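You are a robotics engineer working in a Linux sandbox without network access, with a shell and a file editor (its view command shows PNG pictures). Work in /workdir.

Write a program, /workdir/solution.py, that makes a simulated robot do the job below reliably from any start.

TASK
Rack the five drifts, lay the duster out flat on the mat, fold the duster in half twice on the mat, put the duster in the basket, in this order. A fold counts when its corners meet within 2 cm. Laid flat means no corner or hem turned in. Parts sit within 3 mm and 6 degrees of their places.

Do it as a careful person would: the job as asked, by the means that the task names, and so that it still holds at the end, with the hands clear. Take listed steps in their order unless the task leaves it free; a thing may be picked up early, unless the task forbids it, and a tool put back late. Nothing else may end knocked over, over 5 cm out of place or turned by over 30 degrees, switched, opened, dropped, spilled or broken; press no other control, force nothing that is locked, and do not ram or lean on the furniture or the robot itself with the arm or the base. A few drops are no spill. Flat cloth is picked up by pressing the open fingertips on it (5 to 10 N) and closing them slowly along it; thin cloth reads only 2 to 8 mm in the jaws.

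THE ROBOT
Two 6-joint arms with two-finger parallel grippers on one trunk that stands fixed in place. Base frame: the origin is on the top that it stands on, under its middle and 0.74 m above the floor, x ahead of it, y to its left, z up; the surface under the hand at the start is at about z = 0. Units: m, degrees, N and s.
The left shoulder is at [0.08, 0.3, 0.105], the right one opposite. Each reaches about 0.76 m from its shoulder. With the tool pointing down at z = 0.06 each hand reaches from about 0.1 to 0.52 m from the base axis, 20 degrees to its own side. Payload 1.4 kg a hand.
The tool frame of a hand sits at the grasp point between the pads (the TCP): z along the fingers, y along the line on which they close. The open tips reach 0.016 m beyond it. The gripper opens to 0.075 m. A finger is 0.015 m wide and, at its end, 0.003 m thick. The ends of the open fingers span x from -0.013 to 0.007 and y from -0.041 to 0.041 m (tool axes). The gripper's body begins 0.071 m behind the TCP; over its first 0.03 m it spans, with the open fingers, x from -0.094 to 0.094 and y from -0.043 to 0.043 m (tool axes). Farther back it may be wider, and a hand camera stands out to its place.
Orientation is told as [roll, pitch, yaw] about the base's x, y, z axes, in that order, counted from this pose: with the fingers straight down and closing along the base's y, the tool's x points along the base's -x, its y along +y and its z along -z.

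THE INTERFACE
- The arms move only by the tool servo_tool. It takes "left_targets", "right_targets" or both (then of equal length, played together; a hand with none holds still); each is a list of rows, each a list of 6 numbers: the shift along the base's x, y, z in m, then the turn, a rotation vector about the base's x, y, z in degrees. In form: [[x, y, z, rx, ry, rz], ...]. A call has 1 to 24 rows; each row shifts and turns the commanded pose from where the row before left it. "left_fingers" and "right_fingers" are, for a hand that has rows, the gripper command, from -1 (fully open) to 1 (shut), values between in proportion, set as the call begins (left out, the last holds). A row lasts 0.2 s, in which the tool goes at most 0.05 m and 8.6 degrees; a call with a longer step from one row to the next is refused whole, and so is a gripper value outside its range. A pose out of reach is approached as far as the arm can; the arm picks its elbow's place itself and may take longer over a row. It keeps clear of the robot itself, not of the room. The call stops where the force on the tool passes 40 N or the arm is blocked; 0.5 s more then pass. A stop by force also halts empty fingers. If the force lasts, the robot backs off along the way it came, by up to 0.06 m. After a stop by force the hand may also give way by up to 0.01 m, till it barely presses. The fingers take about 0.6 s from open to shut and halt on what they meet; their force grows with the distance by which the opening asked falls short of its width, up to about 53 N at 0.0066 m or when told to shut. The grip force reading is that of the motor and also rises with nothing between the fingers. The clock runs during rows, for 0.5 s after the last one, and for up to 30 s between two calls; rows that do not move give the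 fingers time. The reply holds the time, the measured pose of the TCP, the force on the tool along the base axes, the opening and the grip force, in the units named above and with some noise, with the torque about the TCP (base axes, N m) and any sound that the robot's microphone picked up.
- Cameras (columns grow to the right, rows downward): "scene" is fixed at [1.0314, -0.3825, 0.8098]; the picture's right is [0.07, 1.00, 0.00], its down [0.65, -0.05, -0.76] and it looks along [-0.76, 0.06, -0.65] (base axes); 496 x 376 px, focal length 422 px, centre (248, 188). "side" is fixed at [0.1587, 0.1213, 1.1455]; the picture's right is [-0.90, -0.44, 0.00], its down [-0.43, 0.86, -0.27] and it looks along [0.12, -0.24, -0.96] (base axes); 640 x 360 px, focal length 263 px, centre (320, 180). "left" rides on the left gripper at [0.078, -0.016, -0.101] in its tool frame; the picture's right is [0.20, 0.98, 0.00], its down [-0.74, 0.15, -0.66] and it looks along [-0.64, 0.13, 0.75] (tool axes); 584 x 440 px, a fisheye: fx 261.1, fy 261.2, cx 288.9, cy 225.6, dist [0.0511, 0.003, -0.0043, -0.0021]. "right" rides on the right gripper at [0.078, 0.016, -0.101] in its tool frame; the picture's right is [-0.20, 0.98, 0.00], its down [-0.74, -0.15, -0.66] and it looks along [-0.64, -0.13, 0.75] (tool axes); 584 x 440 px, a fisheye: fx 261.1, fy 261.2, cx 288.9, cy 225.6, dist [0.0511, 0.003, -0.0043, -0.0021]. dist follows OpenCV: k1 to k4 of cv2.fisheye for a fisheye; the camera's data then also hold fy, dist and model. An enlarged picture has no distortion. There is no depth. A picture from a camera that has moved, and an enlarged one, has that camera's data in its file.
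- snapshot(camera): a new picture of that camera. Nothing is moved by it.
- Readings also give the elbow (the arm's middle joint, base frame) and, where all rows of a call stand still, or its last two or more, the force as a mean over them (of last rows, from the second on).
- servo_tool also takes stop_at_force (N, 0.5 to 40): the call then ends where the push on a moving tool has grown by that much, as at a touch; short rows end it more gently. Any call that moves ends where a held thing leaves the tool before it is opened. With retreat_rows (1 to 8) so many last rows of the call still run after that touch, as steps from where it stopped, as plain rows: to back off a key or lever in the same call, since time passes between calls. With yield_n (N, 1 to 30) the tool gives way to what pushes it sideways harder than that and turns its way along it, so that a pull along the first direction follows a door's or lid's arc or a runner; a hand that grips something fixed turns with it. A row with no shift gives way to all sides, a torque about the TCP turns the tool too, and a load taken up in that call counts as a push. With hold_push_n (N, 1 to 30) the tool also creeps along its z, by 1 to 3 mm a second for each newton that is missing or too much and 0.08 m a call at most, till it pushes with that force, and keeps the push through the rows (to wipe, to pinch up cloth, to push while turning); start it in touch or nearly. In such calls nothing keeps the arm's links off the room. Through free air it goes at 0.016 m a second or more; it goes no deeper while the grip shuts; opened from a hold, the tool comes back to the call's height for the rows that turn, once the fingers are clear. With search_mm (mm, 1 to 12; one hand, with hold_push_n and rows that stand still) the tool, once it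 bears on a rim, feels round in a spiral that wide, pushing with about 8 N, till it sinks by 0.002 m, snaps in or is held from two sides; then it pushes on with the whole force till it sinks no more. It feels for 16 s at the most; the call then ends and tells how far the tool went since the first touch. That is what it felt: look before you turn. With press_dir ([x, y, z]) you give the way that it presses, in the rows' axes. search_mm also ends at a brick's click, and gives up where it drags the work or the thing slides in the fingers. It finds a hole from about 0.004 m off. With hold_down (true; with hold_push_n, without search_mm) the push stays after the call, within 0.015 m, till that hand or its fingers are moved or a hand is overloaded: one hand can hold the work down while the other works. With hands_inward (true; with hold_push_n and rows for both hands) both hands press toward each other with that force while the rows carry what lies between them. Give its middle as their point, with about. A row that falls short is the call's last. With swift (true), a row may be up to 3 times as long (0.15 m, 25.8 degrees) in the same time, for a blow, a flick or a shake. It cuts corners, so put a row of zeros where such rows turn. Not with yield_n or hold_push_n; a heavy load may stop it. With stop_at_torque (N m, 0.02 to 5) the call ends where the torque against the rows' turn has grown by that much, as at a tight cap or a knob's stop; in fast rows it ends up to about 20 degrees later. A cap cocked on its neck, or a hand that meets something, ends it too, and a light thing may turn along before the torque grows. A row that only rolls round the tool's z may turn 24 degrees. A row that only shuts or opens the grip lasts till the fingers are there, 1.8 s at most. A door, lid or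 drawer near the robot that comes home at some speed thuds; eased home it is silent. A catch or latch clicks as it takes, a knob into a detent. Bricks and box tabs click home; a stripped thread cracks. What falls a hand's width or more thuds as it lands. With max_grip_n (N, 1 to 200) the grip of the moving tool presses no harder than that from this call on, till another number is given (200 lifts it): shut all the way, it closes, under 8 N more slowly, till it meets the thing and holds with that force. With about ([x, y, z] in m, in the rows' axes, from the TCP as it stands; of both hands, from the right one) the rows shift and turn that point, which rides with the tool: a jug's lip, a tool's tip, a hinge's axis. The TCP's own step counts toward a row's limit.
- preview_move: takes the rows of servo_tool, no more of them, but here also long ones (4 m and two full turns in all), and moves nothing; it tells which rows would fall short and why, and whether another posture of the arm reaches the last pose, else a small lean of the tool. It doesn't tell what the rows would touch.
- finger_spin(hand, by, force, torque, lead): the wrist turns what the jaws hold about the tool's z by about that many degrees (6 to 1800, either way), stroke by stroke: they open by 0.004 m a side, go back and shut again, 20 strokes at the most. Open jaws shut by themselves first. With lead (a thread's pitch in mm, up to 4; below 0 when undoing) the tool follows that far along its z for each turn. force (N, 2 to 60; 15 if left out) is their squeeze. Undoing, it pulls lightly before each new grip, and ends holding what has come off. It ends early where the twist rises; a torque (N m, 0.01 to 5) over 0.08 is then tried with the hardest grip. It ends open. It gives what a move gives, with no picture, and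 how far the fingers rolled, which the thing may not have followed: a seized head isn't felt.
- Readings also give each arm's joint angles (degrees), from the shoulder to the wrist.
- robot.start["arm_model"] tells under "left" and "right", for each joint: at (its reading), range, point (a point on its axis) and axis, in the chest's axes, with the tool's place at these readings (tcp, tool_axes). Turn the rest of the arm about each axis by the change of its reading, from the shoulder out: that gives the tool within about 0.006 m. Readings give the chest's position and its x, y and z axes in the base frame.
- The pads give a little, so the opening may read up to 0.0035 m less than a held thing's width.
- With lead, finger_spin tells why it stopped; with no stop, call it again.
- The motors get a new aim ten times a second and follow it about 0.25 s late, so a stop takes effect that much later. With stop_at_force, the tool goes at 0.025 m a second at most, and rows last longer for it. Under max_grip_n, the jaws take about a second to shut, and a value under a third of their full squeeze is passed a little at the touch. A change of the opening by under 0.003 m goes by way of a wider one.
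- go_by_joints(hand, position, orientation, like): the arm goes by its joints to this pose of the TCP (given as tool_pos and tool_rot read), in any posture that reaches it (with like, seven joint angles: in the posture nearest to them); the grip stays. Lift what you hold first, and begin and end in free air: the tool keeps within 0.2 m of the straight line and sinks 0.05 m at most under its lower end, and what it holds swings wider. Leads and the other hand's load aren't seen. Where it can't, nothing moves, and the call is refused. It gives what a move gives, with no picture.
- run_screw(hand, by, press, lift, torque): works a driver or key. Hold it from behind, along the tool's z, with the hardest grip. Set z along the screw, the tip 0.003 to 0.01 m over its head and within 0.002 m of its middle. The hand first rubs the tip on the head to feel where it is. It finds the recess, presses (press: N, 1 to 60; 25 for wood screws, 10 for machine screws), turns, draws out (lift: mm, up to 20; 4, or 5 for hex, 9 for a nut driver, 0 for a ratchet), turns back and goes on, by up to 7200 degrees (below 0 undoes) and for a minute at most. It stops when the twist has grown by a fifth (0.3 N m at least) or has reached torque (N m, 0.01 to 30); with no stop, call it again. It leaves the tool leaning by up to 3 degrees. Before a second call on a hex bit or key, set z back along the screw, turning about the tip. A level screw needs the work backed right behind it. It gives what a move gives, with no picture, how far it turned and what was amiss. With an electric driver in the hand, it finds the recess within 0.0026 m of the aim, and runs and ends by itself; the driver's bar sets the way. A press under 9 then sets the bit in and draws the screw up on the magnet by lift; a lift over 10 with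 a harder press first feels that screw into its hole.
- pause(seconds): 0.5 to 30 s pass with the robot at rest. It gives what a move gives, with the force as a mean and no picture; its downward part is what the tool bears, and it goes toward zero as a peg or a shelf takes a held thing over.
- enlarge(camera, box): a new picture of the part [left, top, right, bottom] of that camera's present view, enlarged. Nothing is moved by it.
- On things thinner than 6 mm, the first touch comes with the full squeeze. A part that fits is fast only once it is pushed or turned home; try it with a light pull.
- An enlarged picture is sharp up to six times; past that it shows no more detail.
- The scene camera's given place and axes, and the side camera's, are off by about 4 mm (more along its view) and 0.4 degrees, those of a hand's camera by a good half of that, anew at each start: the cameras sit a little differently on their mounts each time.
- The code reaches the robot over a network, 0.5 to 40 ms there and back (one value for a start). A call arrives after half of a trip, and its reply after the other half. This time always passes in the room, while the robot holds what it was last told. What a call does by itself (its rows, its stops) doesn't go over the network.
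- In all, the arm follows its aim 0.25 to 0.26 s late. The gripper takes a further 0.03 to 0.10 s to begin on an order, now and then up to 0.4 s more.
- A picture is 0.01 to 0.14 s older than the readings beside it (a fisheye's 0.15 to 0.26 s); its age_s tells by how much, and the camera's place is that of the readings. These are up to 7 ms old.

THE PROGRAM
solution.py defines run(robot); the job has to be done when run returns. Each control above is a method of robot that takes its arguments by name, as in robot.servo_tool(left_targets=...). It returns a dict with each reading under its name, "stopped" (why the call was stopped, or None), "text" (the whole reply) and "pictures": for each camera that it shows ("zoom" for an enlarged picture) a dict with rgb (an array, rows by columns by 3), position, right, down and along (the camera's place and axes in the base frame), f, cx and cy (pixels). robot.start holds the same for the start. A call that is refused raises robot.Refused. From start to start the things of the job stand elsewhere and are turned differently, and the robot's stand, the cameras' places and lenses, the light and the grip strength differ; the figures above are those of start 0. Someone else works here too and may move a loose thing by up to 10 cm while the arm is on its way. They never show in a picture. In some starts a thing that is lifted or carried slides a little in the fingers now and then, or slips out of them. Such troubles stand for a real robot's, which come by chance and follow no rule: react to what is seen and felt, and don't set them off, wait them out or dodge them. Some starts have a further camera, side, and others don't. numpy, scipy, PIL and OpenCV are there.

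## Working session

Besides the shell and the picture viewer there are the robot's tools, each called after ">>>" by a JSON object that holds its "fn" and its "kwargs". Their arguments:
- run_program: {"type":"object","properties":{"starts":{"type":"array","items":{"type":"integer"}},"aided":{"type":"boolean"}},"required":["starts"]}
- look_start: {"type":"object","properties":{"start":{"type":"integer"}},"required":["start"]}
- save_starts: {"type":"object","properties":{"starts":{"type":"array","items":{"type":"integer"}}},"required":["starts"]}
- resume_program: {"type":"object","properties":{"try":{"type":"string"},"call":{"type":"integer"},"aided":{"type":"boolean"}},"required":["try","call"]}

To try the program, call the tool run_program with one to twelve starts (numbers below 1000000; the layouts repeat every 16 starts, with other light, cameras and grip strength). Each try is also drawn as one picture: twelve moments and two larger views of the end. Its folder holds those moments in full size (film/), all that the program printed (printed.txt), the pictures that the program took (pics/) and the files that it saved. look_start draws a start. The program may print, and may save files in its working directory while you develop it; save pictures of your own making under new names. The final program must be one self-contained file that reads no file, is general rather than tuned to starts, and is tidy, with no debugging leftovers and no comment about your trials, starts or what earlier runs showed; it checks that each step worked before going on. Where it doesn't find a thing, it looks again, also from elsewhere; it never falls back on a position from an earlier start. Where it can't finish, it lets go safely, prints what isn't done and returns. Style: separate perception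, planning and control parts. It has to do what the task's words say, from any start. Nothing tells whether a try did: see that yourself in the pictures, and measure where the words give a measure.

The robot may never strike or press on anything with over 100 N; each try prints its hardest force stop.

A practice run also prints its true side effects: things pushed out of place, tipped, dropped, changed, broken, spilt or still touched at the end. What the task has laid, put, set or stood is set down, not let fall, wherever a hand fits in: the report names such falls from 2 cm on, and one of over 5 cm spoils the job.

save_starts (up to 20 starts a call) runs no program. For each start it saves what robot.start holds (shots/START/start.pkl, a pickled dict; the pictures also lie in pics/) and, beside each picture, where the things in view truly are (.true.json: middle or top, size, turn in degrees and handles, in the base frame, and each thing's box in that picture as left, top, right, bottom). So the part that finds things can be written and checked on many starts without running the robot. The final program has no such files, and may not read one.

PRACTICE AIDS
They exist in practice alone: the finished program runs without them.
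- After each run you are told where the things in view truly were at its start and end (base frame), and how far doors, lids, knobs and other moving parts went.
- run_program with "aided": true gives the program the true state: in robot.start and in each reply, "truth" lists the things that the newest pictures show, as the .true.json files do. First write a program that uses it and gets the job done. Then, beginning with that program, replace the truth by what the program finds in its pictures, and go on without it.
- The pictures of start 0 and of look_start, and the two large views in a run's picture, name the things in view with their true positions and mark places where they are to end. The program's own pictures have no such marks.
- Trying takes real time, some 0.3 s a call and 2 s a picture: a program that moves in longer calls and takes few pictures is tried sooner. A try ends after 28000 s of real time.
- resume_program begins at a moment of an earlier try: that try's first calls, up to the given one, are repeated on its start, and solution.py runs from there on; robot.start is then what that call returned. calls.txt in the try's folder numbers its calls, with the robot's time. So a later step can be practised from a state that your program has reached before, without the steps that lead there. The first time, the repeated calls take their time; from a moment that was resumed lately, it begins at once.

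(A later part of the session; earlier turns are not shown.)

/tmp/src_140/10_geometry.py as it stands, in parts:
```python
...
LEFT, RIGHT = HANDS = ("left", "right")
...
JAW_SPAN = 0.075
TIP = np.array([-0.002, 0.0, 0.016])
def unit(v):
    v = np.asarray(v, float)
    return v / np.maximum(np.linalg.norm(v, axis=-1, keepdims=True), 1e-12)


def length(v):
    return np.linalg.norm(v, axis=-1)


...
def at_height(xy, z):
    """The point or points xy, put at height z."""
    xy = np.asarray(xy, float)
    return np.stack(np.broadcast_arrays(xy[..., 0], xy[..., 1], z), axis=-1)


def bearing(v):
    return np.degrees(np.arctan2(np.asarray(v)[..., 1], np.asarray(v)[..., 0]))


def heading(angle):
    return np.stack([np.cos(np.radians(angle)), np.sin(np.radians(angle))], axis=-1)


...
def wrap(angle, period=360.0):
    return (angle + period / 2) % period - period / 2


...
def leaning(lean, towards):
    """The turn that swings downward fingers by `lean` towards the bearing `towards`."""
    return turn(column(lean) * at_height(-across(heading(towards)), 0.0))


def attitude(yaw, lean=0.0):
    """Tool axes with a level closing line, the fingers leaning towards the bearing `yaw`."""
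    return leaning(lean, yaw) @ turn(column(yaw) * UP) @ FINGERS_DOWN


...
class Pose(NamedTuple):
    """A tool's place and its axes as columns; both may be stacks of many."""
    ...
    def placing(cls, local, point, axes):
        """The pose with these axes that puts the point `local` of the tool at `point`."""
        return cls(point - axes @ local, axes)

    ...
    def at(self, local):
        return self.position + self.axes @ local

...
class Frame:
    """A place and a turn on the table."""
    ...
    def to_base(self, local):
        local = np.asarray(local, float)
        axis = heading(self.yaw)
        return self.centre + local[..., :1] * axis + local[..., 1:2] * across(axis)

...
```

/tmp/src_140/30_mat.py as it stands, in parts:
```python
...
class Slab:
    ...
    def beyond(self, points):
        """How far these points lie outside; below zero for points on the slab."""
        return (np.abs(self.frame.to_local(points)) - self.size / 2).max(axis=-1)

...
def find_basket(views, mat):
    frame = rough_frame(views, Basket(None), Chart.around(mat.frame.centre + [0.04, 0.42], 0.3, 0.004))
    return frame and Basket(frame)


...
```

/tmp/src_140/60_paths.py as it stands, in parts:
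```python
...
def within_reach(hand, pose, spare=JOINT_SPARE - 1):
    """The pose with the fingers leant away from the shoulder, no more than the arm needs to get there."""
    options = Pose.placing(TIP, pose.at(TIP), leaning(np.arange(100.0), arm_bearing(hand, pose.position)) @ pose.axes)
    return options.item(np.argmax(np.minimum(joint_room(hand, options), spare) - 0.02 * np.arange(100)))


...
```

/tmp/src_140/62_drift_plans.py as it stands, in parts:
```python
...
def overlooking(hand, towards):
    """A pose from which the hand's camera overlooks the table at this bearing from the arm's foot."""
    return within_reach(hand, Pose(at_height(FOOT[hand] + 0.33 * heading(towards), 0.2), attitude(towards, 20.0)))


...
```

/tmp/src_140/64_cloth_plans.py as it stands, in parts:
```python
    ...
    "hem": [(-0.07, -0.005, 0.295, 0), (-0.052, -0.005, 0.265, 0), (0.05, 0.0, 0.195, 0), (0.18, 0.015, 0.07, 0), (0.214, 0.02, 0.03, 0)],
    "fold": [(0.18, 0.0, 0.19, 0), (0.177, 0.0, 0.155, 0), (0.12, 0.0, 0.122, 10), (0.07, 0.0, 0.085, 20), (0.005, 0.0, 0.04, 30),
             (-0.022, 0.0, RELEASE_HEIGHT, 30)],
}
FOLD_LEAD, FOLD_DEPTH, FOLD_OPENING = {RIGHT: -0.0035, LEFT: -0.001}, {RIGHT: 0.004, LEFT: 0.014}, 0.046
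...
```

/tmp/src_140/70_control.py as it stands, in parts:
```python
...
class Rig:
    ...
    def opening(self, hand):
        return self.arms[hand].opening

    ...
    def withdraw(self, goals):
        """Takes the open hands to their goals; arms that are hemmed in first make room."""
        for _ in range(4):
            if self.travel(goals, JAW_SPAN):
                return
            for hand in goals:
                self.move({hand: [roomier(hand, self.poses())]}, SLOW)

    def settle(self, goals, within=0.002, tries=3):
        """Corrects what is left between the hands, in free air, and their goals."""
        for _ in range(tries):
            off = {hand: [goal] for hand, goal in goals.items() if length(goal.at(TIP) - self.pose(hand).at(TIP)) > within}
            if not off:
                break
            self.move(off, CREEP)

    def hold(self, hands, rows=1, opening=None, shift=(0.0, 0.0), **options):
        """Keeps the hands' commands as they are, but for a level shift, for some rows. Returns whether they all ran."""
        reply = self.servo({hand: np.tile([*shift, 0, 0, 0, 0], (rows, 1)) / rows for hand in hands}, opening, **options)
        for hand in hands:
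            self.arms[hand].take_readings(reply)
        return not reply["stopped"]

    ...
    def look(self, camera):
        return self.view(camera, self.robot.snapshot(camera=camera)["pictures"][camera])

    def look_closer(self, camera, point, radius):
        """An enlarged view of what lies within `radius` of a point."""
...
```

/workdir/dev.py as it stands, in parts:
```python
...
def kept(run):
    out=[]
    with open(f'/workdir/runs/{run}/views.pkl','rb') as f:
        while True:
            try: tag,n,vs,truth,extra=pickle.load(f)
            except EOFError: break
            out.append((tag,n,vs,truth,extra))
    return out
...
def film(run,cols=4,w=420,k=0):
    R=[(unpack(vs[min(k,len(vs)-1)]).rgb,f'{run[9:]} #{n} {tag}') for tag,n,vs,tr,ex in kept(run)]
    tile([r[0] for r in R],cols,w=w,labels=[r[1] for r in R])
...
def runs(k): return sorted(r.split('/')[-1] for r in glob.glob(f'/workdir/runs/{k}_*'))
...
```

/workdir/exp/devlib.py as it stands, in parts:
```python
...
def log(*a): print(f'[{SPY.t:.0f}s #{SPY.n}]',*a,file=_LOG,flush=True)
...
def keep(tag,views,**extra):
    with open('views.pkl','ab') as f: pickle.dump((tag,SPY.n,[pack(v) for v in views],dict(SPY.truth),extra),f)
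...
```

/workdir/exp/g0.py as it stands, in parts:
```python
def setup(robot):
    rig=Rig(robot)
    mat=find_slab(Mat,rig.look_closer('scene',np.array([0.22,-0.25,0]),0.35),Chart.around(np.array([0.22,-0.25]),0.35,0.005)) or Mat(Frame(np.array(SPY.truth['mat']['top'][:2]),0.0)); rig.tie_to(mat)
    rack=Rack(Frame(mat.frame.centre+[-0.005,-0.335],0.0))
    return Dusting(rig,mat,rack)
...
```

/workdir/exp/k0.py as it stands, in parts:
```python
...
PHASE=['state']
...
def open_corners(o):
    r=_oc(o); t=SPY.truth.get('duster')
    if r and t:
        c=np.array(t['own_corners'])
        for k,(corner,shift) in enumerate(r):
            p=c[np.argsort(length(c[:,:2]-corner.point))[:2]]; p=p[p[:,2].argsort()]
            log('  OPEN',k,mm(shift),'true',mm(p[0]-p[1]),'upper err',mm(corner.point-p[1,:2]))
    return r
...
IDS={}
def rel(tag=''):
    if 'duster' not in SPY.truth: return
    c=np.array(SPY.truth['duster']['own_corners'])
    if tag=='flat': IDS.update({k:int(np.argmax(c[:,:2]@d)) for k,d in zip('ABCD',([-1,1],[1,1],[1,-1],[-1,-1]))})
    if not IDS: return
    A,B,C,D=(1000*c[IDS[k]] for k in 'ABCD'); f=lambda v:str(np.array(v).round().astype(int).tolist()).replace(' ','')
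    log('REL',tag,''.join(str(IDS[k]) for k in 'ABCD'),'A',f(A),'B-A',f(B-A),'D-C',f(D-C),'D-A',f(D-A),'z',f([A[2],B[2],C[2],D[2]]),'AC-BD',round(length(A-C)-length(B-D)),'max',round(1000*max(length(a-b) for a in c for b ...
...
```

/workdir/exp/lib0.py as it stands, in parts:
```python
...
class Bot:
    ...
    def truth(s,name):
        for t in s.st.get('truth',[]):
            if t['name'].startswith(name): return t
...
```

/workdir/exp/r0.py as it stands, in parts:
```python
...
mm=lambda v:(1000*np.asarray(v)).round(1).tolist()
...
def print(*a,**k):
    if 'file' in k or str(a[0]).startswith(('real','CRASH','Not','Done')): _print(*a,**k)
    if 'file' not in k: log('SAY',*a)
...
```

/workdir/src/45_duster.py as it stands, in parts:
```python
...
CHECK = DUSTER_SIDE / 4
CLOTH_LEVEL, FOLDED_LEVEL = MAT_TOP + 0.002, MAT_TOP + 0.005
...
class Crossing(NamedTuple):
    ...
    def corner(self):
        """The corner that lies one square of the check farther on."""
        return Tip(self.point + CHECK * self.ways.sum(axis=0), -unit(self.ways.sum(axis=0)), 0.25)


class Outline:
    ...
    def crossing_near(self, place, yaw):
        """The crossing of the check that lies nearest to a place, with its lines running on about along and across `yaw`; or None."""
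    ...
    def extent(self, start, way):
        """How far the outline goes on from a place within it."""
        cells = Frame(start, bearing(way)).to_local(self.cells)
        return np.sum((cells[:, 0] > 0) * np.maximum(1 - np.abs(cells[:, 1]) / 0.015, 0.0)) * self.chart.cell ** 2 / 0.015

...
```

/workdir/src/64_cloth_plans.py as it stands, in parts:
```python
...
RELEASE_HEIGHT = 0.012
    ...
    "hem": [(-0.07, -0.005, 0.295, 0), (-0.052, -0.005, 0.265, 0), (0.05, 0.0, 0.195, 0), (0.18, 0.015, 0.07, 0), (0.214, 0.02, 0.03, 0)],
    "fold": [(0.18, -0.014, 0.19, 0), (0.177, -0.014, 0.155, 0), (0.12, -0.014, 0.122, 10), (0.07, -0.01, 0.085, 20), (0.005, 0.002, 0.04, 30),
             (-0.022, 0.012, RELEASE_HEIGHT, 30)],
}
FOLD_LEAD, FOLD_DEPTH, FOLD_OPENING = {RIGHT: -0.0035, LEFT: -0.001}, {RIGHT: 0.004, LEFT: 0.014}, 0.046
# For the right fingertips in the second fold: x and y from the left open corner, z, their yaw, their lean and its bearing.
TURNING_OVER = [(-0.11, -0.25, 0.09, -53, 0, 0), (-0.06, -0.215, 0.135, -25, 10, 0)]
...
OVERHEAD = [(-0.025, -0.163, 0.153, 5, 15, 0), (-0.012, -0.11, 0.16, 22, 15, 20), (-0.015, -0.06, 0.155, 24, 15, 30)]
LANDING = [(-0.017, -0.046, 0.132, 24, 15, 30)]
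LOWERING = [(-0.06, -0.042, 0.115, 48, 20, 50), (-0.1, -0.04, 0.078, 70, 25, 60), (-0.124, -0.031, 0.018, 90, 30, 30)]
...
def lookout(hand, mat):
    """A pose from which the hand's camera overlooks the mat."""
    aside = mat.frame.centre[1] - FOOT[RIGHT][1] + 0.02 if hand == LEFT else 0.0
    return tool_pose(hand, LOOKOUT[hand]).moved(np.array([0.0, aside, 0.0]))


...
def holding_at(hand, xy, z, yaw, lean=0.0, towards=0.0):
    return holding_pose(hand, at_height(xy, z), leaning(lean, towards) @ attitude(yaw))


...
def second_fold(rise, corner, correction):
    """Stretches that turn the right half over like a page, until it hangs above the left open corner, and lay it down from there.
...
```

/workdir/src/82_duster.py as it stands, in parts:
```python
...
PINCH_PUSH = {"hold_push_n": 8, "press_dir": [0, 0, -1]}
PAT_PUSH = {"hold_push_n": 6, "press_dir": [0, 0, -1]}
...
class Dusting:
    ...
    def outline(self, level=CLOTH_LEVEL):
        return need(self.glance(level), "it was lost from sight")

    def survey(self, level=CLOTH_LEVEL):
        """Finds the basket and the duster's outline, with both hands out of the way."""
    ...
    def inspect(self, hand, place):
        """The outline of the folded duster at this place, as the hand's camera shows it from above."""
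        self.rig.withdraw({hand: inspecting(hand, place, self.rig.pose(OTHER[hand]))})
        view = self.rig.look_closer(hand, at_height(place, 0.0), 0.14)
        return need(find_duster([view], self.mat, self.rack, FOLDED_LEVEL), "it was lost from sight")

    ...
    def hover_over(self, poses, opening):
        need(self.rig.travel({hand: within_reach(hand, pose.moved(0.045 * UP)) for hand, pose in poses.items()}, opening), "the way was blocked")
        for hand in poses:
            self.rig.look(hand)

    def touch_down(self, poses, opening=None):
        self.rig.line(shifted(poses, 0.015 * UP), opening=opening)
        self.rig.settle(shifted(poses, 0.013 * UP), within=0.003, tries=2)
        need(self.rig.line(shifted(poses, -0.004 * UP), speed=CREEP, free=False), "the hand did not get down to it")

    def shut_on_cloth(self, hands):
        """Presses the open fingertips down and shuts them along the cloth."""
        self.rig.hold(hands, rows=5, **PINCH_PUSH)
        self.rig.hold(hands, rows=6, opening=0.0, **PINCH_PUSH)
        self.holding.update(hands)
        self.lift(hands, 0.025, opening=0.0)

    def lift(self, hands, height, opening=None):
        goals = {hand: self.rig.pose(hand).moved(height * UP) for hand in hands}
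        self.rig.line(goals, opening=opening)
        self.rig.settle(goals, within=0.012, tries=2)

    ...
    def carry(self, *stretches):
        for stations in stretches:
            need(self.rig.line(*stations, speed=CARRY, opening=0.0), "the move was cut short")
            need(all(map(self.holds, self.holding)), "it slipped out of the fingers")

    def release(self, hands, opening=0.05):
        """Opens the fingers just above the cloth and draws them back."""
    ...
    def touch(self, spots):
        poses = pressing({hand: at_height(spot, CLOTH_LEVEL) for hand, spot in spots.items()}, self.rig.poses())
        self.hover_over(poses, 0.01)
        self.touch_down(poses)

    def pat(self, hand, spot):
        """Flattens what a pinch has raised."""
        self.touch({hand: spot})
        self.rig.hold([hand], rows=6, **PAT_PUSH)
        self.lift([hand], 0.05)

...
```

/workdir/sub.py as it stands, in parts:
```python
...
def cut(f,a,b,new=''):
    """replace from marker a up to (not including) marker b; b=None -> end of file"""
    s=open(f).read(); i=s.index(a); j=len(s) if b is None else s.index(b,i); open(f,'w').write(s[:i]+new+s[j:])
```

View /workdir/my/m.png

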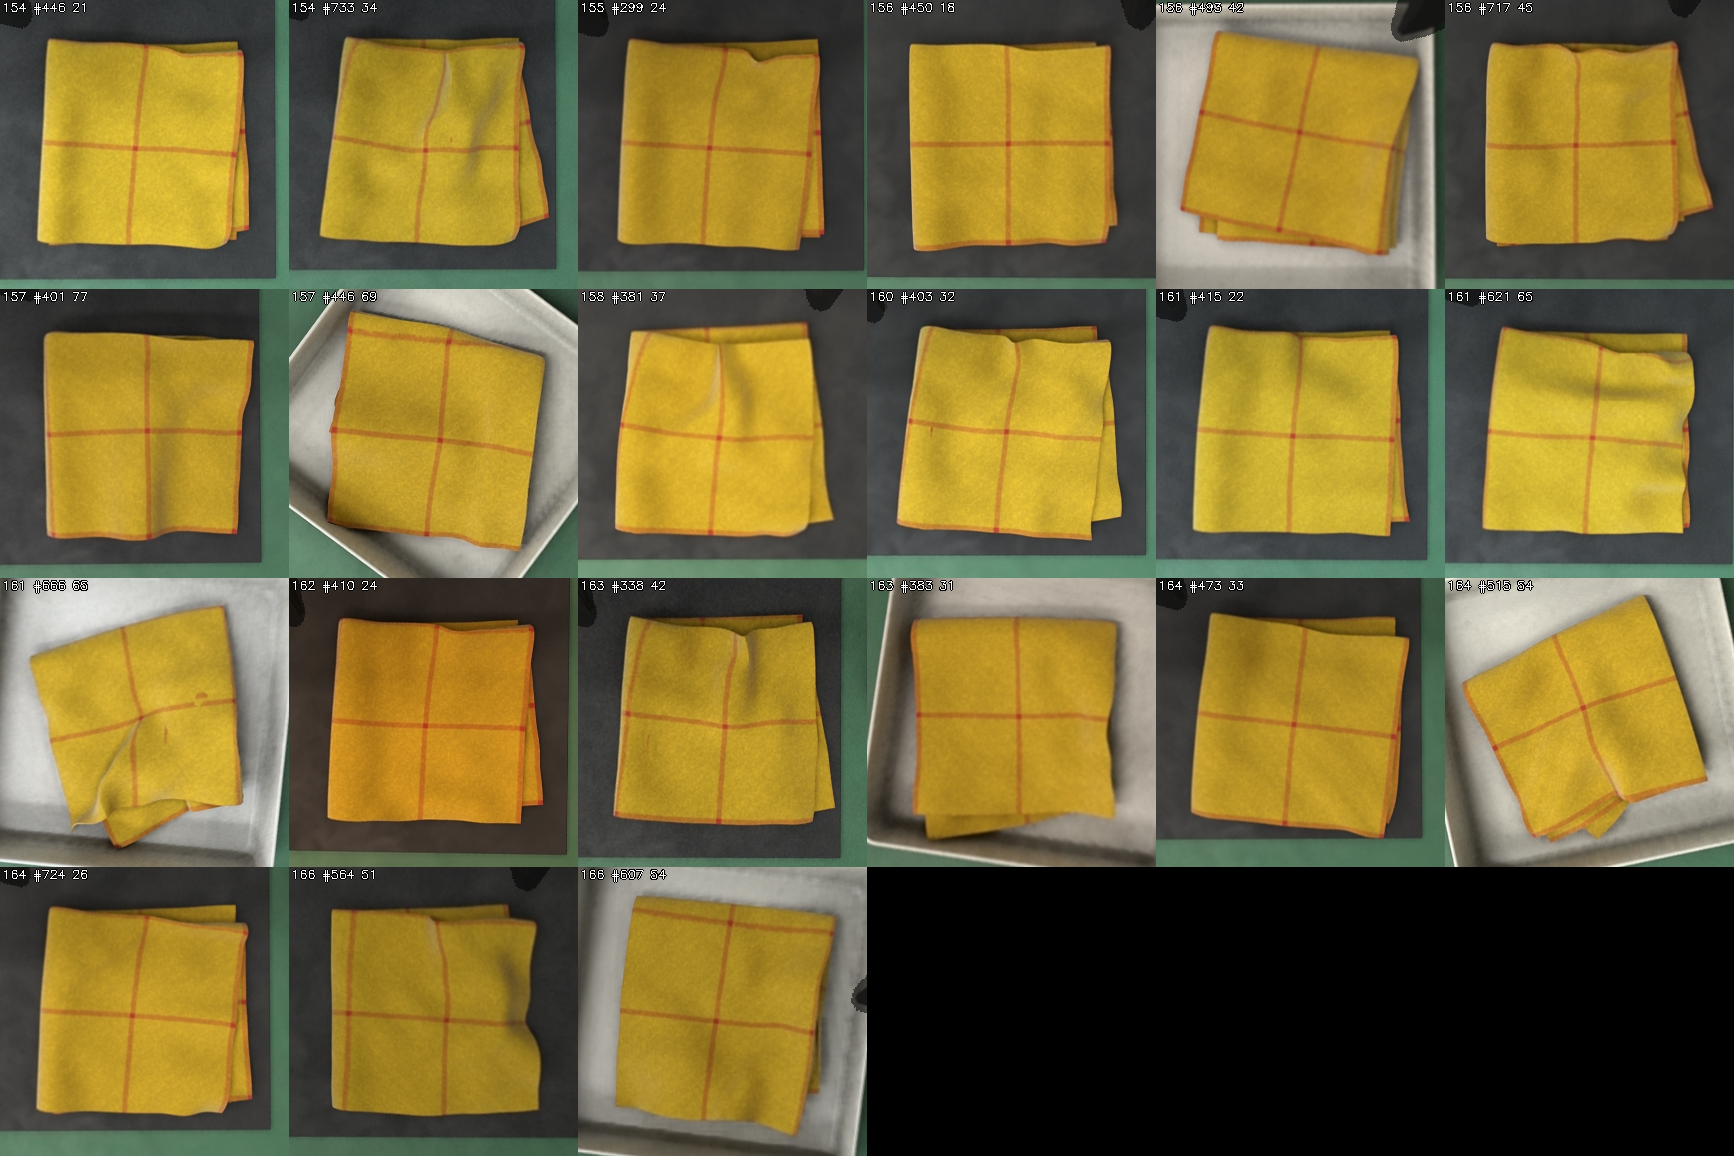

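```bash
cd /workdir; cat > /tmp/ed.py <<'E'
from sub import *
P='src/64_cloth_plans.py'
cut(P,'    "fold": [','}\nFOLD_LEAD','''    "fold": [(0.18, 0.0, 0.19, 0), (0.177, 0.0, 0.155, 0), (0.12, 0.0, 0.122, 10), (0.07, 0.0, 0.085, 20), (0.005, 0.0, 0.04, 30),
             (-0.022, 0.0, RELEASE_HEIGHT, 30)],
''')
E
python3 - < /tmp/ed.py; cat > exp/a0.py <<'E'
def corners(): c=np.array(SPY.truth['duster']['own_corners']); return {k:c[i] for k,i in IDS.items()}
def snap(D,tag,place=None,cam='scene'):
    c=np.array(SPY.truth['duster'].get('centre')) if place is None else at_height(place,0.01)
    keep('z',[D.rig.look_closer(cam,c,0.15)]); rel(tag)
def nudge(D,spot,way,dist,opening=0.072,push=6,tilt=3):
    rig=D.rig; u=heading(way); P=dict(PAT_PUSH,hold_push_n=push)
    pose=within_reach(RIGHT,Pose.placing(TIP,at_height(spot+opening/2*u,CLOTH_LEVEL),leaning(tilt,way+180)@attitude(way-90)))
    D.hover_over({RIGHT:pose},JAW_SPAN); D.touch_down({RIGHT:pose},opening); rig.hold([RIGHT],rows=5,**P)
    f=lambda:rig.pose(RIGHT).at(TIP)[:2]@u-rig.opening(RIGHT)/2
    f0=f(); log('SAY finger off',mm(rig.pose(RIGHT).at(TIP)-pose.at(TIP)))
    for k in range(5):
        left=dist-(f()-f0)
        if left<0.002: break
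        opening-=max(1.3*left,0.004); rig.hold([RIGHT],rows=2,opening=opening,**P)
        keep('z',[rig.look_closer(RIGHT,rig.pose(RIGHT).at(TIP),0.07)]); rel(f'moved {mm(f()-f0)} w {mm(rig.opening(RIGHT))}')
    D.lift([RIGHT],0.05); snap(D,'lifted')
def turn_page(D,corner,corr):
    for stations in second_fold(TURNING_OVER,corner,np.array(corr)):
        D.carry(stations); D.rig.look(RIGHT); D.rig.settle(stations[-1],within=0.004,tries=1); rel('turn')
    D.release([RIGHT],0.02); snap(D,'released')
E
cat > exp/a2.py <<'E'
VAR=dict()
def main(robot):
    D=setup(robot); rig=D.rig; D.holding={RIGHT}; PHASE[0]='x'
    upper,shift=open_corners(D.outline())[1]; corner=Frame(upper.point+shift/2,bearing(-upper.inward)-45)
    c=np.array(SPY.truth['duster']['own_corners']); o=np.argsort(c[:,1]); r=sorted(o[:2],key=lambda i:c[i,2]); l=sorted(o[2:],key=lambda i:c[i,2]); IDS.update(D=r[0],C=r[1],A=l[0],B=l[1]); rel('half')
    turn_page(D,corner,VAR.get('corr',[0,-0.015]))
    o=D.inspect(RIGHT,corner.centre-CHECK); keep('z',o.views); top=o.crossing_near(o.middle,corner.yaw); K=corners()
    gap=(K['C']-K['D'])[:2]
    nudge(D,top.corner.point-0.028*top.ways[0]-0.018*top.ways[1],bearing(gap),length(gap)-0.006)
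    o=D.inspect(RIGHT,corner.centre-CHECK); keep('z',o.views); rel('end')
E
./var a2 "" a0
```

```text
(no output)
```

>>> {"fn": "resume_program", "kwargs": {"try": "139_start146", "call": 416, "aided": true}}

```text
start 146: the program ran to its end; ended at 641 s after 47 calls; force stops 0; side effects: none; picture: runs/145_start146/film.png
truly, at the start (base frame, m): red bearing drift middle [0.355, -0.641, 0.025], turned 169.0 degrees; purple bearing drift middle [0.279, -0.804, 0.025], turned -100.0 degrees; blue bearing drift middle [0.417, -0.64, 0.025], turned -56.0 degrees; green bearing drift middle [0.401, -0.736, 0.025], turned -115.0 degrees; orange bearing drift middle [0.352, -0.593, 0.025], turned -52.0 degrees; duster middle [0.257, -0.333, 0.027], its own corners [[0.227, -0.379, 0.005], [0.162, -0.323, 0.005], [0.284, -0.336, 0.065], [0.33, -0.383, 0.004]], 20% lying open; mat top [0.22, -0.3, 0.003], turned 90.0 degrees; cloth basket top [0.294, 0.088, 0.004], turned 102.0 degrees; basket middle [0.294, 0.088, 0.02], turned 102.0 degrees; clipboard middle [-0.105, -0.72, 0.009], turned 176.0 degrees
truly, at the end (base frame, m): red bearing drift middle [0.227, -0.683, 0.033], turned 154.0 degrees; purple bearing drift middle [0.227, -0.635, 0.033], turned -95.0 degrees; blue bearing drift middle [0.227, -0.587, 0.033], turned -77.0 degrees; green bearing drift middle [0.175, -0.663, 0.033], turned -138.0 degrees; orange bearing drift middle [0.175, -0.607, 0.033], turned -52.0 degrees; duster middle [0.331, -0.176, 0.01], its own corners [[0.381, -0.081, 0.004], [0.403, -0.097, 0.007], [0.395, -0.096, 0.004], [0.393, -0.102, 0.019]], 26% lying open; mat top [0.22, -0.3, 0.003], turned 90.0 degrees; cloth basket top [0.294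, 0.088, 0.004], turned 102.0 degrees; basket middle [0.294, 0.088, 0.02], turned 102.0 degrees
real 129 cpu 4
```

```bash
cd /workdir; cat > rl <<'E'
#!/bin/bash
# ./rl [cols w] : REL log and film of the last run
cd /workdir; r=$(ls -d runs/*_start* | tail -1); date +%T
grep -E "REL|SAY|OVER|Trace|Error|STOP|SCOOPED|press" $r/log.txt | sed -E 's/^\[[0-9]+s //; s/REL //; s/ AC-BD \S+//; s/(SCOOPED [0-9.]+).*/\1/' | cut -c1-170
python3 -c "
from dev import *
film('${r:5}',${1:-4},${2:-400})"
E
chmod +x rl; ./rl
```

```text
07:52:32
#6] half 2103 A [394,-110,4] B-A [4,-9,4] D-C [3,9,-13] D-A [2,-315,0] z [4,8,17,4] max 324
#9] turn 2103 A [394,-110,4] B-A [4,-9,4] D-C [24,-33,-9] D-A [41,-49,32] z [4,8,45,36] max 71
#12] turn 2103 A [394,-110,4] B-A [4,-9,4] D-C [10,-36,-7] D-A [33,-48,11] z [4,8,22,15] max 59
#15] turn 2103 A [394,-110,4] B-A [4,-9,4] D-C [12,-34,10] D-A [-6,-31,10] z [4,8,4,14] max 37
#18] released 2103 A [394,-110,4] B-A [4,-9,4] D-C [13,-34,10] D-A [-5,-31,10] z [4,8,4,14] max 38
#27]   press {'right': ([349.7, -126.4, 2.1], 7.0, -3.1)}
#27] SAY finger off [0.1, -0.3, -2.9]
#30] moved 14.7 w 32.1 2103 A [394,-110,4] B-A [3,-8,2] D-C [6,-19,12] D-A [-10,-17,13] z [4,6,5,17] max 24
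#31]   STOPPED: stopped in row 2 (right hand): the held thing left the tool; the commanded pose is now the measured one
#33] moved 17.2 w 14.4 2103 A [390,-114,12] B-A [3,-1,0] D-C [4,-13,6] D-A [-8,-13,11] z [12,12,17,23] max 20
#36] moved 19.7 w 6.6 2103 A [388,-113,11] B-A [4,-1,1] D-C [2,-9,9] D-A [-7,-12,12] z [11,12,14,23] max 19
#39] moved 19.6 w 6.6 2103 A [388,-113,11] B-A [4,-1,1] D-C [2,-9,9] D-A [-7,-12,12] z [11,12,14,23] max 19
#42] moved 19.6 w 6.6 2103 A [388,-113,11] B-A [4,-1,1] D-C [2,-9,9] D-A [-7,-12,12] z [11,12,14,23] max 19
#44] lifted 2103 A [392,-114,58] B-A [4,1,1] D-C [0,-6,9] D-A [-8,-8,11] z [58,59,60,69] max 18
#47] end 2103 A [395,-96,4] B-A [8,-1,3] D-C [12,-21,15] D-A [-2,-6,15] z [4,7,4,19] max 28
#47] SAY real 129 cpu 4
```

View /workdir/my/m.png

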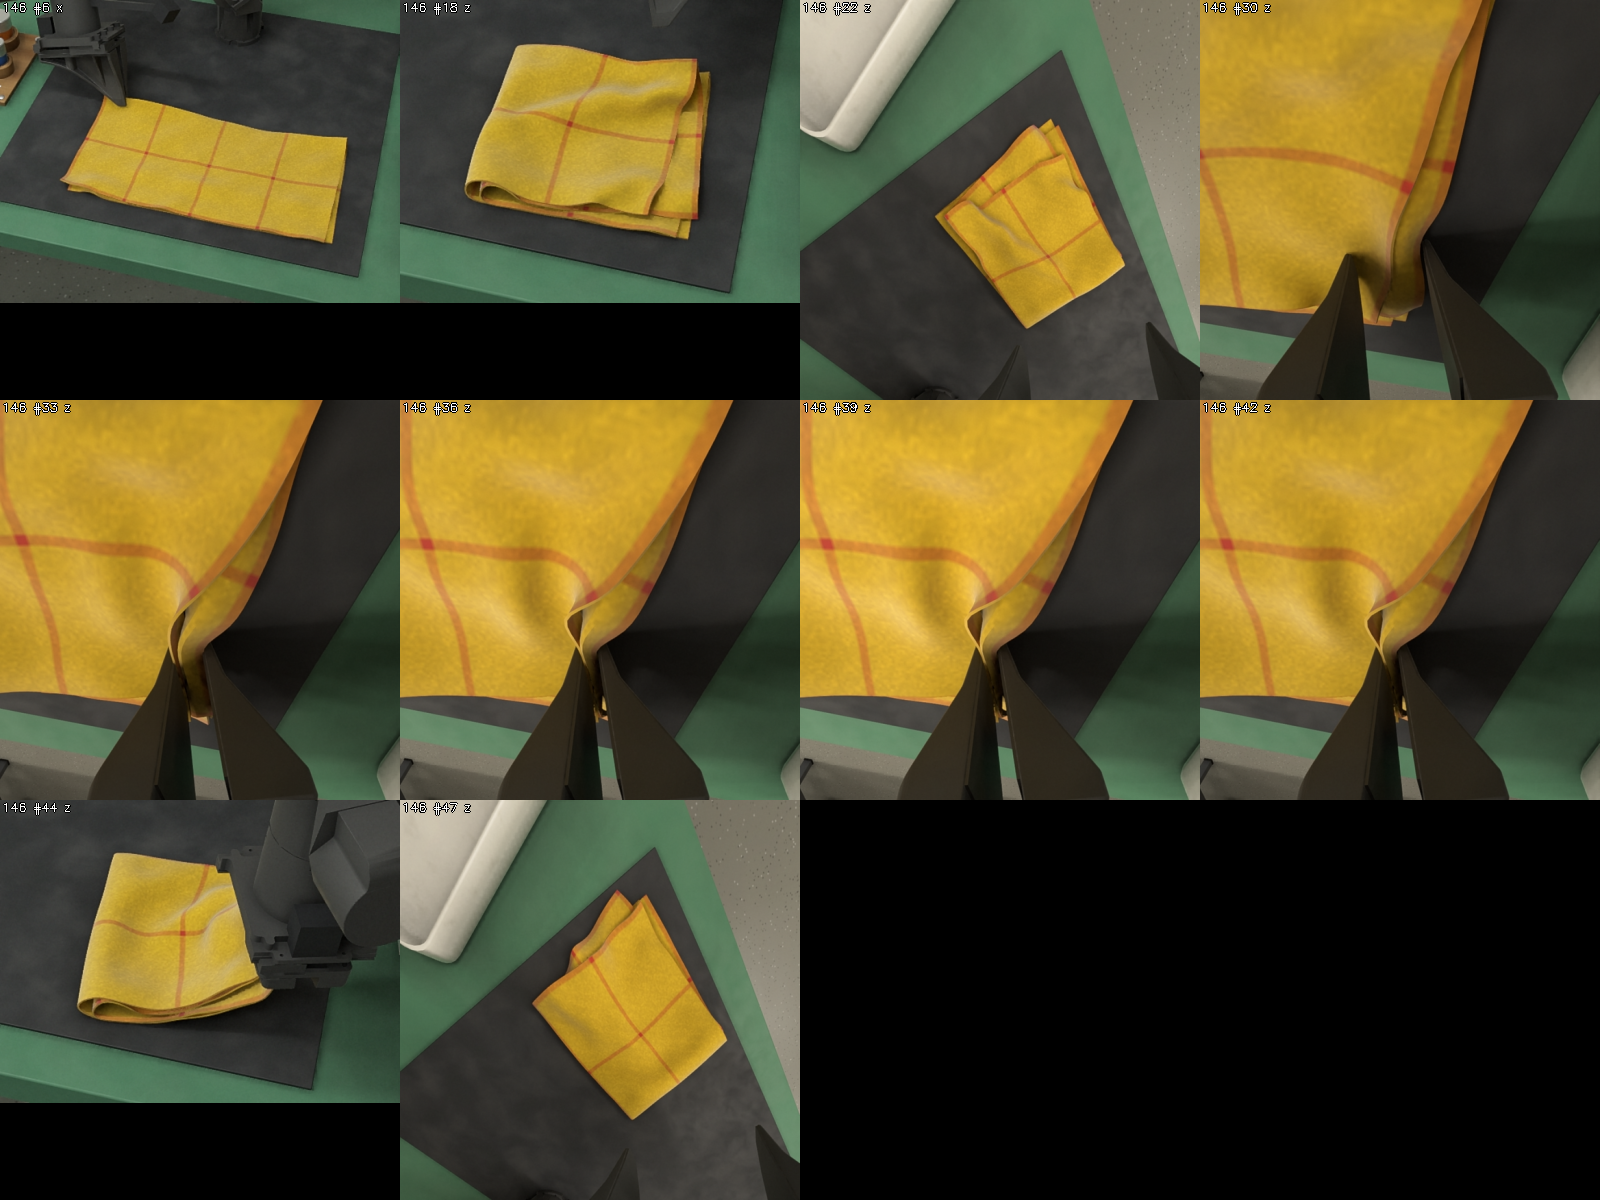

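```bash
cd /workdir; cat >> exp/a0.py <<'E'
def draw(D,spot,way,dist,push=6):
    rig=D.rig; u=heading(way); P=dict(PAT_PUSH,hold_push_n=push)
    D.touch({RIGHT:spot}); rig.hold([RIGHT],rows=5,**P)
    f=lambda:rig.pose(RIGHT).at(TIP)[:2]
    goal=f()+dist*u; total=0
    for k in range(8):
        left=goal-f()
        if left@u<0.002: break
        step=unit(left)*np.clip(0.8*length(left),0.004,0.02); total=total+step
        rig.hold([RIGHT],rows=2,shift=step,**P)
        rig.look('scene'); rel(f'left {mm(goal-f())} told {mm(total)}')
    D.lift([RIGHT],0.05); snap(D,'lifted')
def hem_scoop(D,edge,way,opening=0.055,depth=0.035,pre=0.017,stop=0.029):
    """way = outward bearing"""
    rig=D.rig; inward=-heading(way)
    pose=within_reach(RIGHT,Pose.placing(TIP,at_height(edge+(depth-opening/2)*inward,CLOTH_LEVEL),leaning(4.5,way+180)@attitude(way-90)))
    D.hover_over({RIGHT:pose},JAW_SPAN); D.touch_down({RIGHT:pose},opening); rig.hold([RIGHT],rows=5,**PINCH_PUSH)
    f=lambda:rig.pose(RIGHT).at(TIP)[:2]@inward
    pin=f()+opening/2
    def see(): keep('z',[rig.look_closer(RIGHT,rig.pose(RIGHT).at(TIP),0.07)]); rel(f'pin {mm(f()+rig.opening(RIGHT)/2-pin)} w {mm(rig.opening(RIGHT))}')
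    rig.hold([RIGHT],rows=2,shift=pre*inward,**PINCH_PUSH)
    for w in np.linspace(opening,stop,4)[1:]:
        rig.hold([RIGHT],opening=w,shift=np.clip(pin-w/2-f(),0.003,0.012)*inward,**PINCH_PUSH)
    see(); D.shut_on_cloth([RIGHT]); see()
def towing(pose,middle,basket,top=0.07):
    start=pose.at(TIP)[:2]; side=wrap(basket.frame.yaw-100,90)+10; arm=Frame(np.zeros(2),side).to_base(start-middle)
    end=basket.frame.centre+arm*0.9
    marks=[start,start+0.08*heading(100),end-0.12*heading(bearing(arm)),end]
    tail=start+1.4*(middle-start); trailing=length(start-tail); yaw=bearing(pose.axes[:,1])-90; st=[]
    for k,p in enumerate(BPoly(np.array(marks)[:,None],[0,1])(np.linspace(0,1,13)[1:])):
        z=min(np.interp(basket.beyond(p),[0.02,0.12],[top,0.035]),0.018+0.8*length(p-end))
        st.append({RIGHT:holding_at(RIGHT,p,z,yaw+side*min((k+1)/8,1))})
    return st
E
cat > exp/a3.py <<'E'
VAR=dict()
def main(robot):
    D=setup(robot); rig=D.rig; PHASE[0]='x'; IDS.update(zip('ABCD',map(int,VAR.get('ids','2103'))))
    o=D.inspect(RIGHT,np.array([0.32,-0.19])); top=o.crossing_near(o.middle,0); K=corners(); rel('start')
    D.basket=find_basket([rig.look('scene'),rig.look(LEFT)],D.mat)
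    gap=(K['C']-K['D'])[:2]
    draw(D,top.corner.point-0.028*top.ways[0]-0.025*top.ways[1],bearing(gap),length(gap)-VAR.get('short',0.003))
    o=D.inspect(RIGHT,o.middle); keep('z',o.views); rel('nudged')
    if VAR.get('stop'): return
    p=o.middle+[VAR.get('along',0.035),0]; edge=p+[0,o.extent(p,heading(90))]
    hem_scoop(D,edge,VAR.get('way',90),**VAR.get('k',{}))
    rig.withdraw({LEFT: overlooking(LEFT, 45)})
    st=towing(rig.pose(RIGHT),o.middle,D.basket,VAR.get('top',0.07))
    for a,b in ((0,4),(4,8),(8,12)): D.carry(st[a:b]); snap(D,'tow',rig.pose(RIGHT).at(TIP)[:2]-[0.02,0.05])
    D.release([RIGHT],0.025); snap(D,'released',D.basket.frame.centre)
    D.pat(RIGHT,st[-1][RIGHT].at(TIP)[:2]+[0.01,0.012]); rig.withdraw({RIGHT: lookout(RIGHT, D.mat)}); snap(D,'patted',D.basket.frame.centre)
E
./var a3 "" a0
```

```text
(no output)
```

>>> {"fn": "resume_program", "kwargs": {"try": "145_start146", "call": 438, "aided": true}}

```text
start 146: the program ran to its end; ended at 690 s after 67 calls; force stops 0; side effects: none; picture: runs/146_start146/film.png
truly, at the start (base frame, m): red bearing drift middle [0.355, -0.641, 0.025], turned 169.0 degrees; purple bearing drift middle [0.279, -0.804, 0.025], turned -100.0 degrees; blue bearing drift middle [0.417, -0.64, 0.025], turned -56.0 degrees; green bearing drift middle [0.401, -0.736, 0.025], turned -115.0 degrees; orange bearing drift middle [0.352, -0.593, 0.025], turned -52.0 degrees; duster middle [0.257, -0.333, 0.027], its own corners [[0.227, -0.379, 0.005], [0.162, -0.323, 0.005], [0.284, -0.336, 0.065], [0.33, -0.383, 0.004]], 20% lying open; mat top [0.22, -0.3, 0.003], turned 90.0 degrees; cloth basket top [0.294, 0.088, 0.004], turned 102.0 degrees; basket middle [0.294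, 0.088, 0.02], turned 102.0 degrees; clipboard middle [-0.105, -0.72, 0.009], turned 176.0 degrees
truly, at the end (base frame, m): red bearing drift middle [0.227, -0.683, 0.033], turned 154.0 degrees; purple bearing drift middle [0.227, -0.635, 0.033], turned -95.0 degrees; blue bearing drift middle [0.227, -0.587, 0.033], turned -77.0 degrees; green bearing drift middle [0.175, -0.663, 0.033], turned -138.0 degrees; orange bearing drift middle [0.175, -0.607, 0.033], turned -52.0 degrees; duster middle [0.323, -0.024, 0.031], its own corners [[0.356, -0.038, 0.001], [0.387, -0.091, 0.004], [0.394, -0.11, 0.004], [0.333, 0.152, 0.024]], 31% lying open; mat top [0.22, -0.3, 0.003], turned 90.0 degrees; cloth basket top [0.294, 0.088, 0.004], turned 102.0 degrees
real 102 cpu 4
```

```bash
cd /workdir; ./rl 5 330
```

```text
07:55:59
#6] start 2103 A [394,-110,4] B-A [4,-9,4] D-C [13,-34,10] D-A [-5,-31,10] z [4,8,4,14] max 38
#13]   press {'right': ([363.8, -165.8, 6.6], 10.1, -0.1)}
#14]   press {'right': ([361.7, -161.6, 7.3], 6.3, -2.8)}
#15] left [-9.9, 27.0] told [-7.1, 18.7] 2103 A [394,-110,4] B-A [4,-9,2] D-C [8,-30,14] D-A [-7,-26,15] z [4,6,5,19] max 34
#16]   press {'right': ([354.4, -146.0, 7.4], 5.2, -3.3)}
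#17] left [-2.6, 11.4] told [-14.0, 37.5] 2103 A [394,-110,4] B-A [-1,0,2] D-C [4,-19,13] D-A [-15,-7,13] z [4,6,4,17] max 23
#18]   press {'right': ([351.4, -137.9, 7.6], 6.2, -3.3)}
#19] left [0.4, 3.3] told [-16.1, 46.6] 2103 A [394,-110,4] B-A [-4,8,0] D-C [3,-20,14] D-A [-19,1,14] z [4,4,4,18] max 30
#20]   press {'right': ([351.0, -136.3, 7.5], 6.7, -3.5)}
#21] left [0.8, 1.7] told [-15.5, 50.6] 2103 A [394,-110,4] B-A [-5,10,0] D-C [4,-19,13] D-A [-19,3,13] z [4,4,4,17] max 32
#25] lifted 2103 A [394,-110,4] B-A [-6,13,0] D-C [10,-22,15] D-A [-16,6,15] z [4,4,4,19] max 38
#28] nudged 2103 A [394,-110,4] B-A [-6,13,0] D-C [10,-22,15] D-A [-16,6,15] z [4,4,4,19] max 38
#35]   press {'right': ([348.9, -94.0, 6.9], 11.4, -4.4)}
#36]   press {'right': ([350.5, -96.1, 7.9], 11.5, -1.9)}
#41] pin -1.1 w 28.8 2103 A [394,-110,4] B-A [-6,13,0] D-C [6,-23,16] D-A [-20,6,16] z [4,4,4,20] max 39
#42]   press {'right': ([351.1, -106.1, 7.5], 9.6, -2.1)}
#46] pin -6.8 w 1.5 2103 A [394,-110,4] B-A [-7,13,0] D-C [7,-28,43] D-A [-20,2,43] z [4,4,4,47] max 52
#49] tow 2103 A [394,-110,4] B-A [-7,13,0] D-C [-20,42,86] D-A [-43,77,86] z [4,4,4,90] max 123
#51] tow 2103 A [394,-110,4] B-A [-7,15,0] D-C [-51,125,78] D-A [-74,160,78] z [4,4,4,82] max 193
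#53] tow 2103 A [394,-110,4] B-A [-7,19,0] D-C [-24,191,39] D-A [-63,263,36] z [4,4,1,40] max 273
#56] released 2103 A [394,-110,4] B-A [-7,19,0] D-C [-23,190,23] D-A [-61,262,20] z [4,4,1,24] max 270
#62]   press {'right': ([322.8, 165.5, 9.8], 7.1, 9.2)}
#67] patted 2103 A [394,-110,4] B-A [-7,19,0] D-C [-23,190,23] D-A [-61,262,20] z [4,4,1,24] max 270
#67] SAY real 102 cpu 4
```

View /workdir/my/m.png

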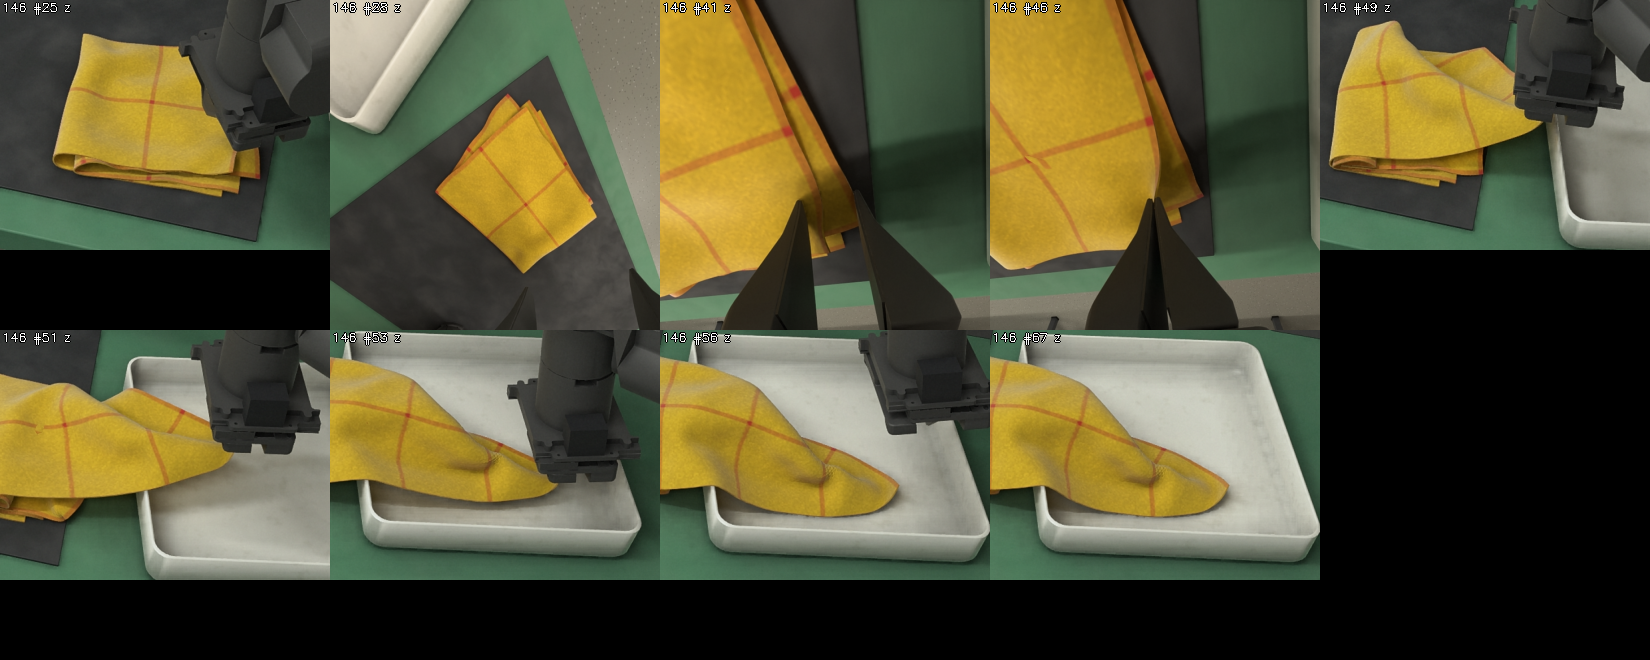

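```bash
cd /workdir
python3 - <<'E'
from dev import *
for run in runs('138')+runs('139')+['143_start122']:
    K=kept(run)
    for i,(tag,n,vs,tr,ex) in enumerate(K):
        if tag=='fold' and i+1<len(K) and K[i+1][0]=='fold_again':
            c=np.array([k for k in K[:i] if k[0]=='state'][-1][3]['duster']['own_corners']); ids=[int(np.argmax(c[:,:2]@d)) for d in ([-1,1],[1,1],[1,-1],[-1,-1])]
            A,B,C,D=1000*np.array(K[i+1][3]['duster']['own_corners'])[ids]; print(run[9:],ids,'B-A',(B-A).round(),'D-C',(D-C).round())
E
cat >> exp/a0.py <<'E'
def second_fold(rise, corner, correction, side=1):
    return [[{RIGHT: holding_at(RIGHT, corner.to_base([x, side*y] + correction * [1.0, min(z / 0.13, 1.0)]), z, corner.yaw + side*yaw, lean, corner.yaw + side*towards)}
             for x, y, z, yaw, lean, towards in way] for way in (rise + OVERHEAD, LANDING, LOWERING)]
def turn_page(D,corner,corr,side=1):
    for stations in second_fold(TURNING_OVER,corner,np.array(corr),side):
        D.carry(stations); D.rig.look(RIGHT); D.rig.settle(stations[-1],within=0.004,tries=1); snap(D,'turn',corner.to_base([-0.06,-side*0.08]))
    D.release([RIGHT],0.02); snap(D,'released',corner.to_base([-0.06,-side*0.08]))
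E
cat > exp/a4.py <<'E'
VAR=dict()
def main(robot):
    D=setup(robot); rig=D.rig; D.holding={RIGHT}; PHASE[0]='x'; IDS.update(zip('ABCD',map(int,VAR.get('ids','2103'))))
    D.release([RIGHT]); o=D.survey(); rel('half')
    (upper,shift),(left,_)=open_corners(o); corner=Frame(upper.point+shift/2,bearing(-upper.inward)+45)
    yaw=o.yaw(); p=Frame(left.point,yaw).to_base([-0.08,-0.031]); edge=p-o.extent(p,-heading(yaw))*heading(yaw)
    hem_scoop(D,edge,yaw+180,**dict(dict(opening=0.042,depth=0.03,stop=0.022),**VAR.get('k',{})))
    turn_page(D,corner,VAR.get('corr',[0,0]),-1)
    o=D.inspect(RIGHT,corner.to_base([-CHECK,CHECK])); keep('z',o.views); rel('end')
E
./var a4 "" a0
```

```text
136 [2, 1, 0, 3] B-A [ 18. -18.   7.] D-C [ 14. -39.   0.]
137 [2, 3, 0, 1] B-A [-3. -4.  2.] D-C [ 12. -17.   1.]
138 [3, 0, 1, 2] B-A [-2.  5.  0.] D-C [ 4. -5.  3.]
140 [1, 2, 3, 0] B-A [1. 3. 1.] D-C [15. -7.  0.]
143 [1, 0, 3, 2] B-A [-1. -1.  3.] D-C [10. -8.  3.]
144 [3, 2, 1, 0] B-A [-4.  3.  2.] D-C [12. -5.  3.]
146 [2, 1, 0, 3] B-A [ 4. -8.  3.] D-C [ 12. -32.  12.]
147 [1, 0, 3, 2] B-A [-3.  6.  0.] D-C [13. -4. -7.]
148 [0, 3, 2, 1] B-A [ 1. -3.  0.] D-C [ 14. -31.  -7.]
148 [1, 2, 3, 0] B-A [-2.  3.  1.] D-C [15. -7.  2.]
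151 [1, 0, 3, 2] B-A [ 8. 24. -5.] D-C [ 13. -10.   0.]
152 [1, 2, 3, 0] B-A [ 9. 13. -2.] D-C [ 11. -10.  -3.]
153 [0, 3, 2, 1] B-A [ 2. -1.  1.] D-C [  5. -25.  25.]
122 [3, 2, 1, 0] B-A [-2. 16.  0.] D-C [ 10. -10.  -2.]
```

>>> {"fn": "resume_program", "kwargs": {"try": "139_start146", "call": 416, "aided": true}}

```text
start 146: the program ran to its end; ended at 645 s after 48 calls; force stops 0; side effects: none; picture: runs/147_start146/film.png
truly, at the start (base frame, m): red bearing drift middle [0.355, -0.641, 0.025], turned 169.0 degrees; purple bearing drift middle [0.279, -0.804, 0.025], turned -100.0 degrees; blue bearing drift middle [0.417, -0.64, 0.025], turned -56.0 degrees; green bearing drift middle [0.401, -0.736, 0.025], turned -115.0 degrees; orange bearing drift middle [0.352, -0.593, 0.025], turned -52.0 degrees; duster middle [0.257, -0.333, 0.027], its own corners [[0.227, -0.379, 0.005], [0.162, -0.323, 0.005], [0.284, -0.336, 0.065], [0.33, -0.383, 0.004]], 20% lying open; mat top [0.22, -0.3, 0.003], turned 90.0 degrees; cloth basket top [0.294, 0.088, 0.004], turned 102.0 degrees; basket middle [0.294, 0.088, 0.02], turned 102.0 degrees; clipboard middle [-0.105, -0.72, 0.009], turned 176.0 degrees
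truly, at the end (base frame, m): red bearing drift middle [0.227, -0.683, 0.033], turned 154.0 degrees; purple bearing drift middle [0.227, -0.635, 0.033], turned -95.0 degrees; blue bearing drift middle [0.227, -0.587, 0.033], turned -77.0 degrees; green bearing drift middle [0.175, -0.663, 0.033], turned -138.0 degrees; orange bearing drift middle [0.175, -0.607, 0.033], turned -52.0 degrees; duster middle [0.323, -0.354, 0.009], its own corners [[0.382, -0.429, 0.004], [0.389, -0.44, 0.004], [0.404, -0.433, 0.014], [0.387, -0.423, 0.004]], 27% lying open; mat top [0.22, -0.3, 0.003], turned 90.0 degrees; cloth basket top [0.294, 0.088, 0.004], turned 102.0 degrees; basket middle [0.294, 0.088, 0.02], turned 102.0 degrees
real 78 cpu 4
```

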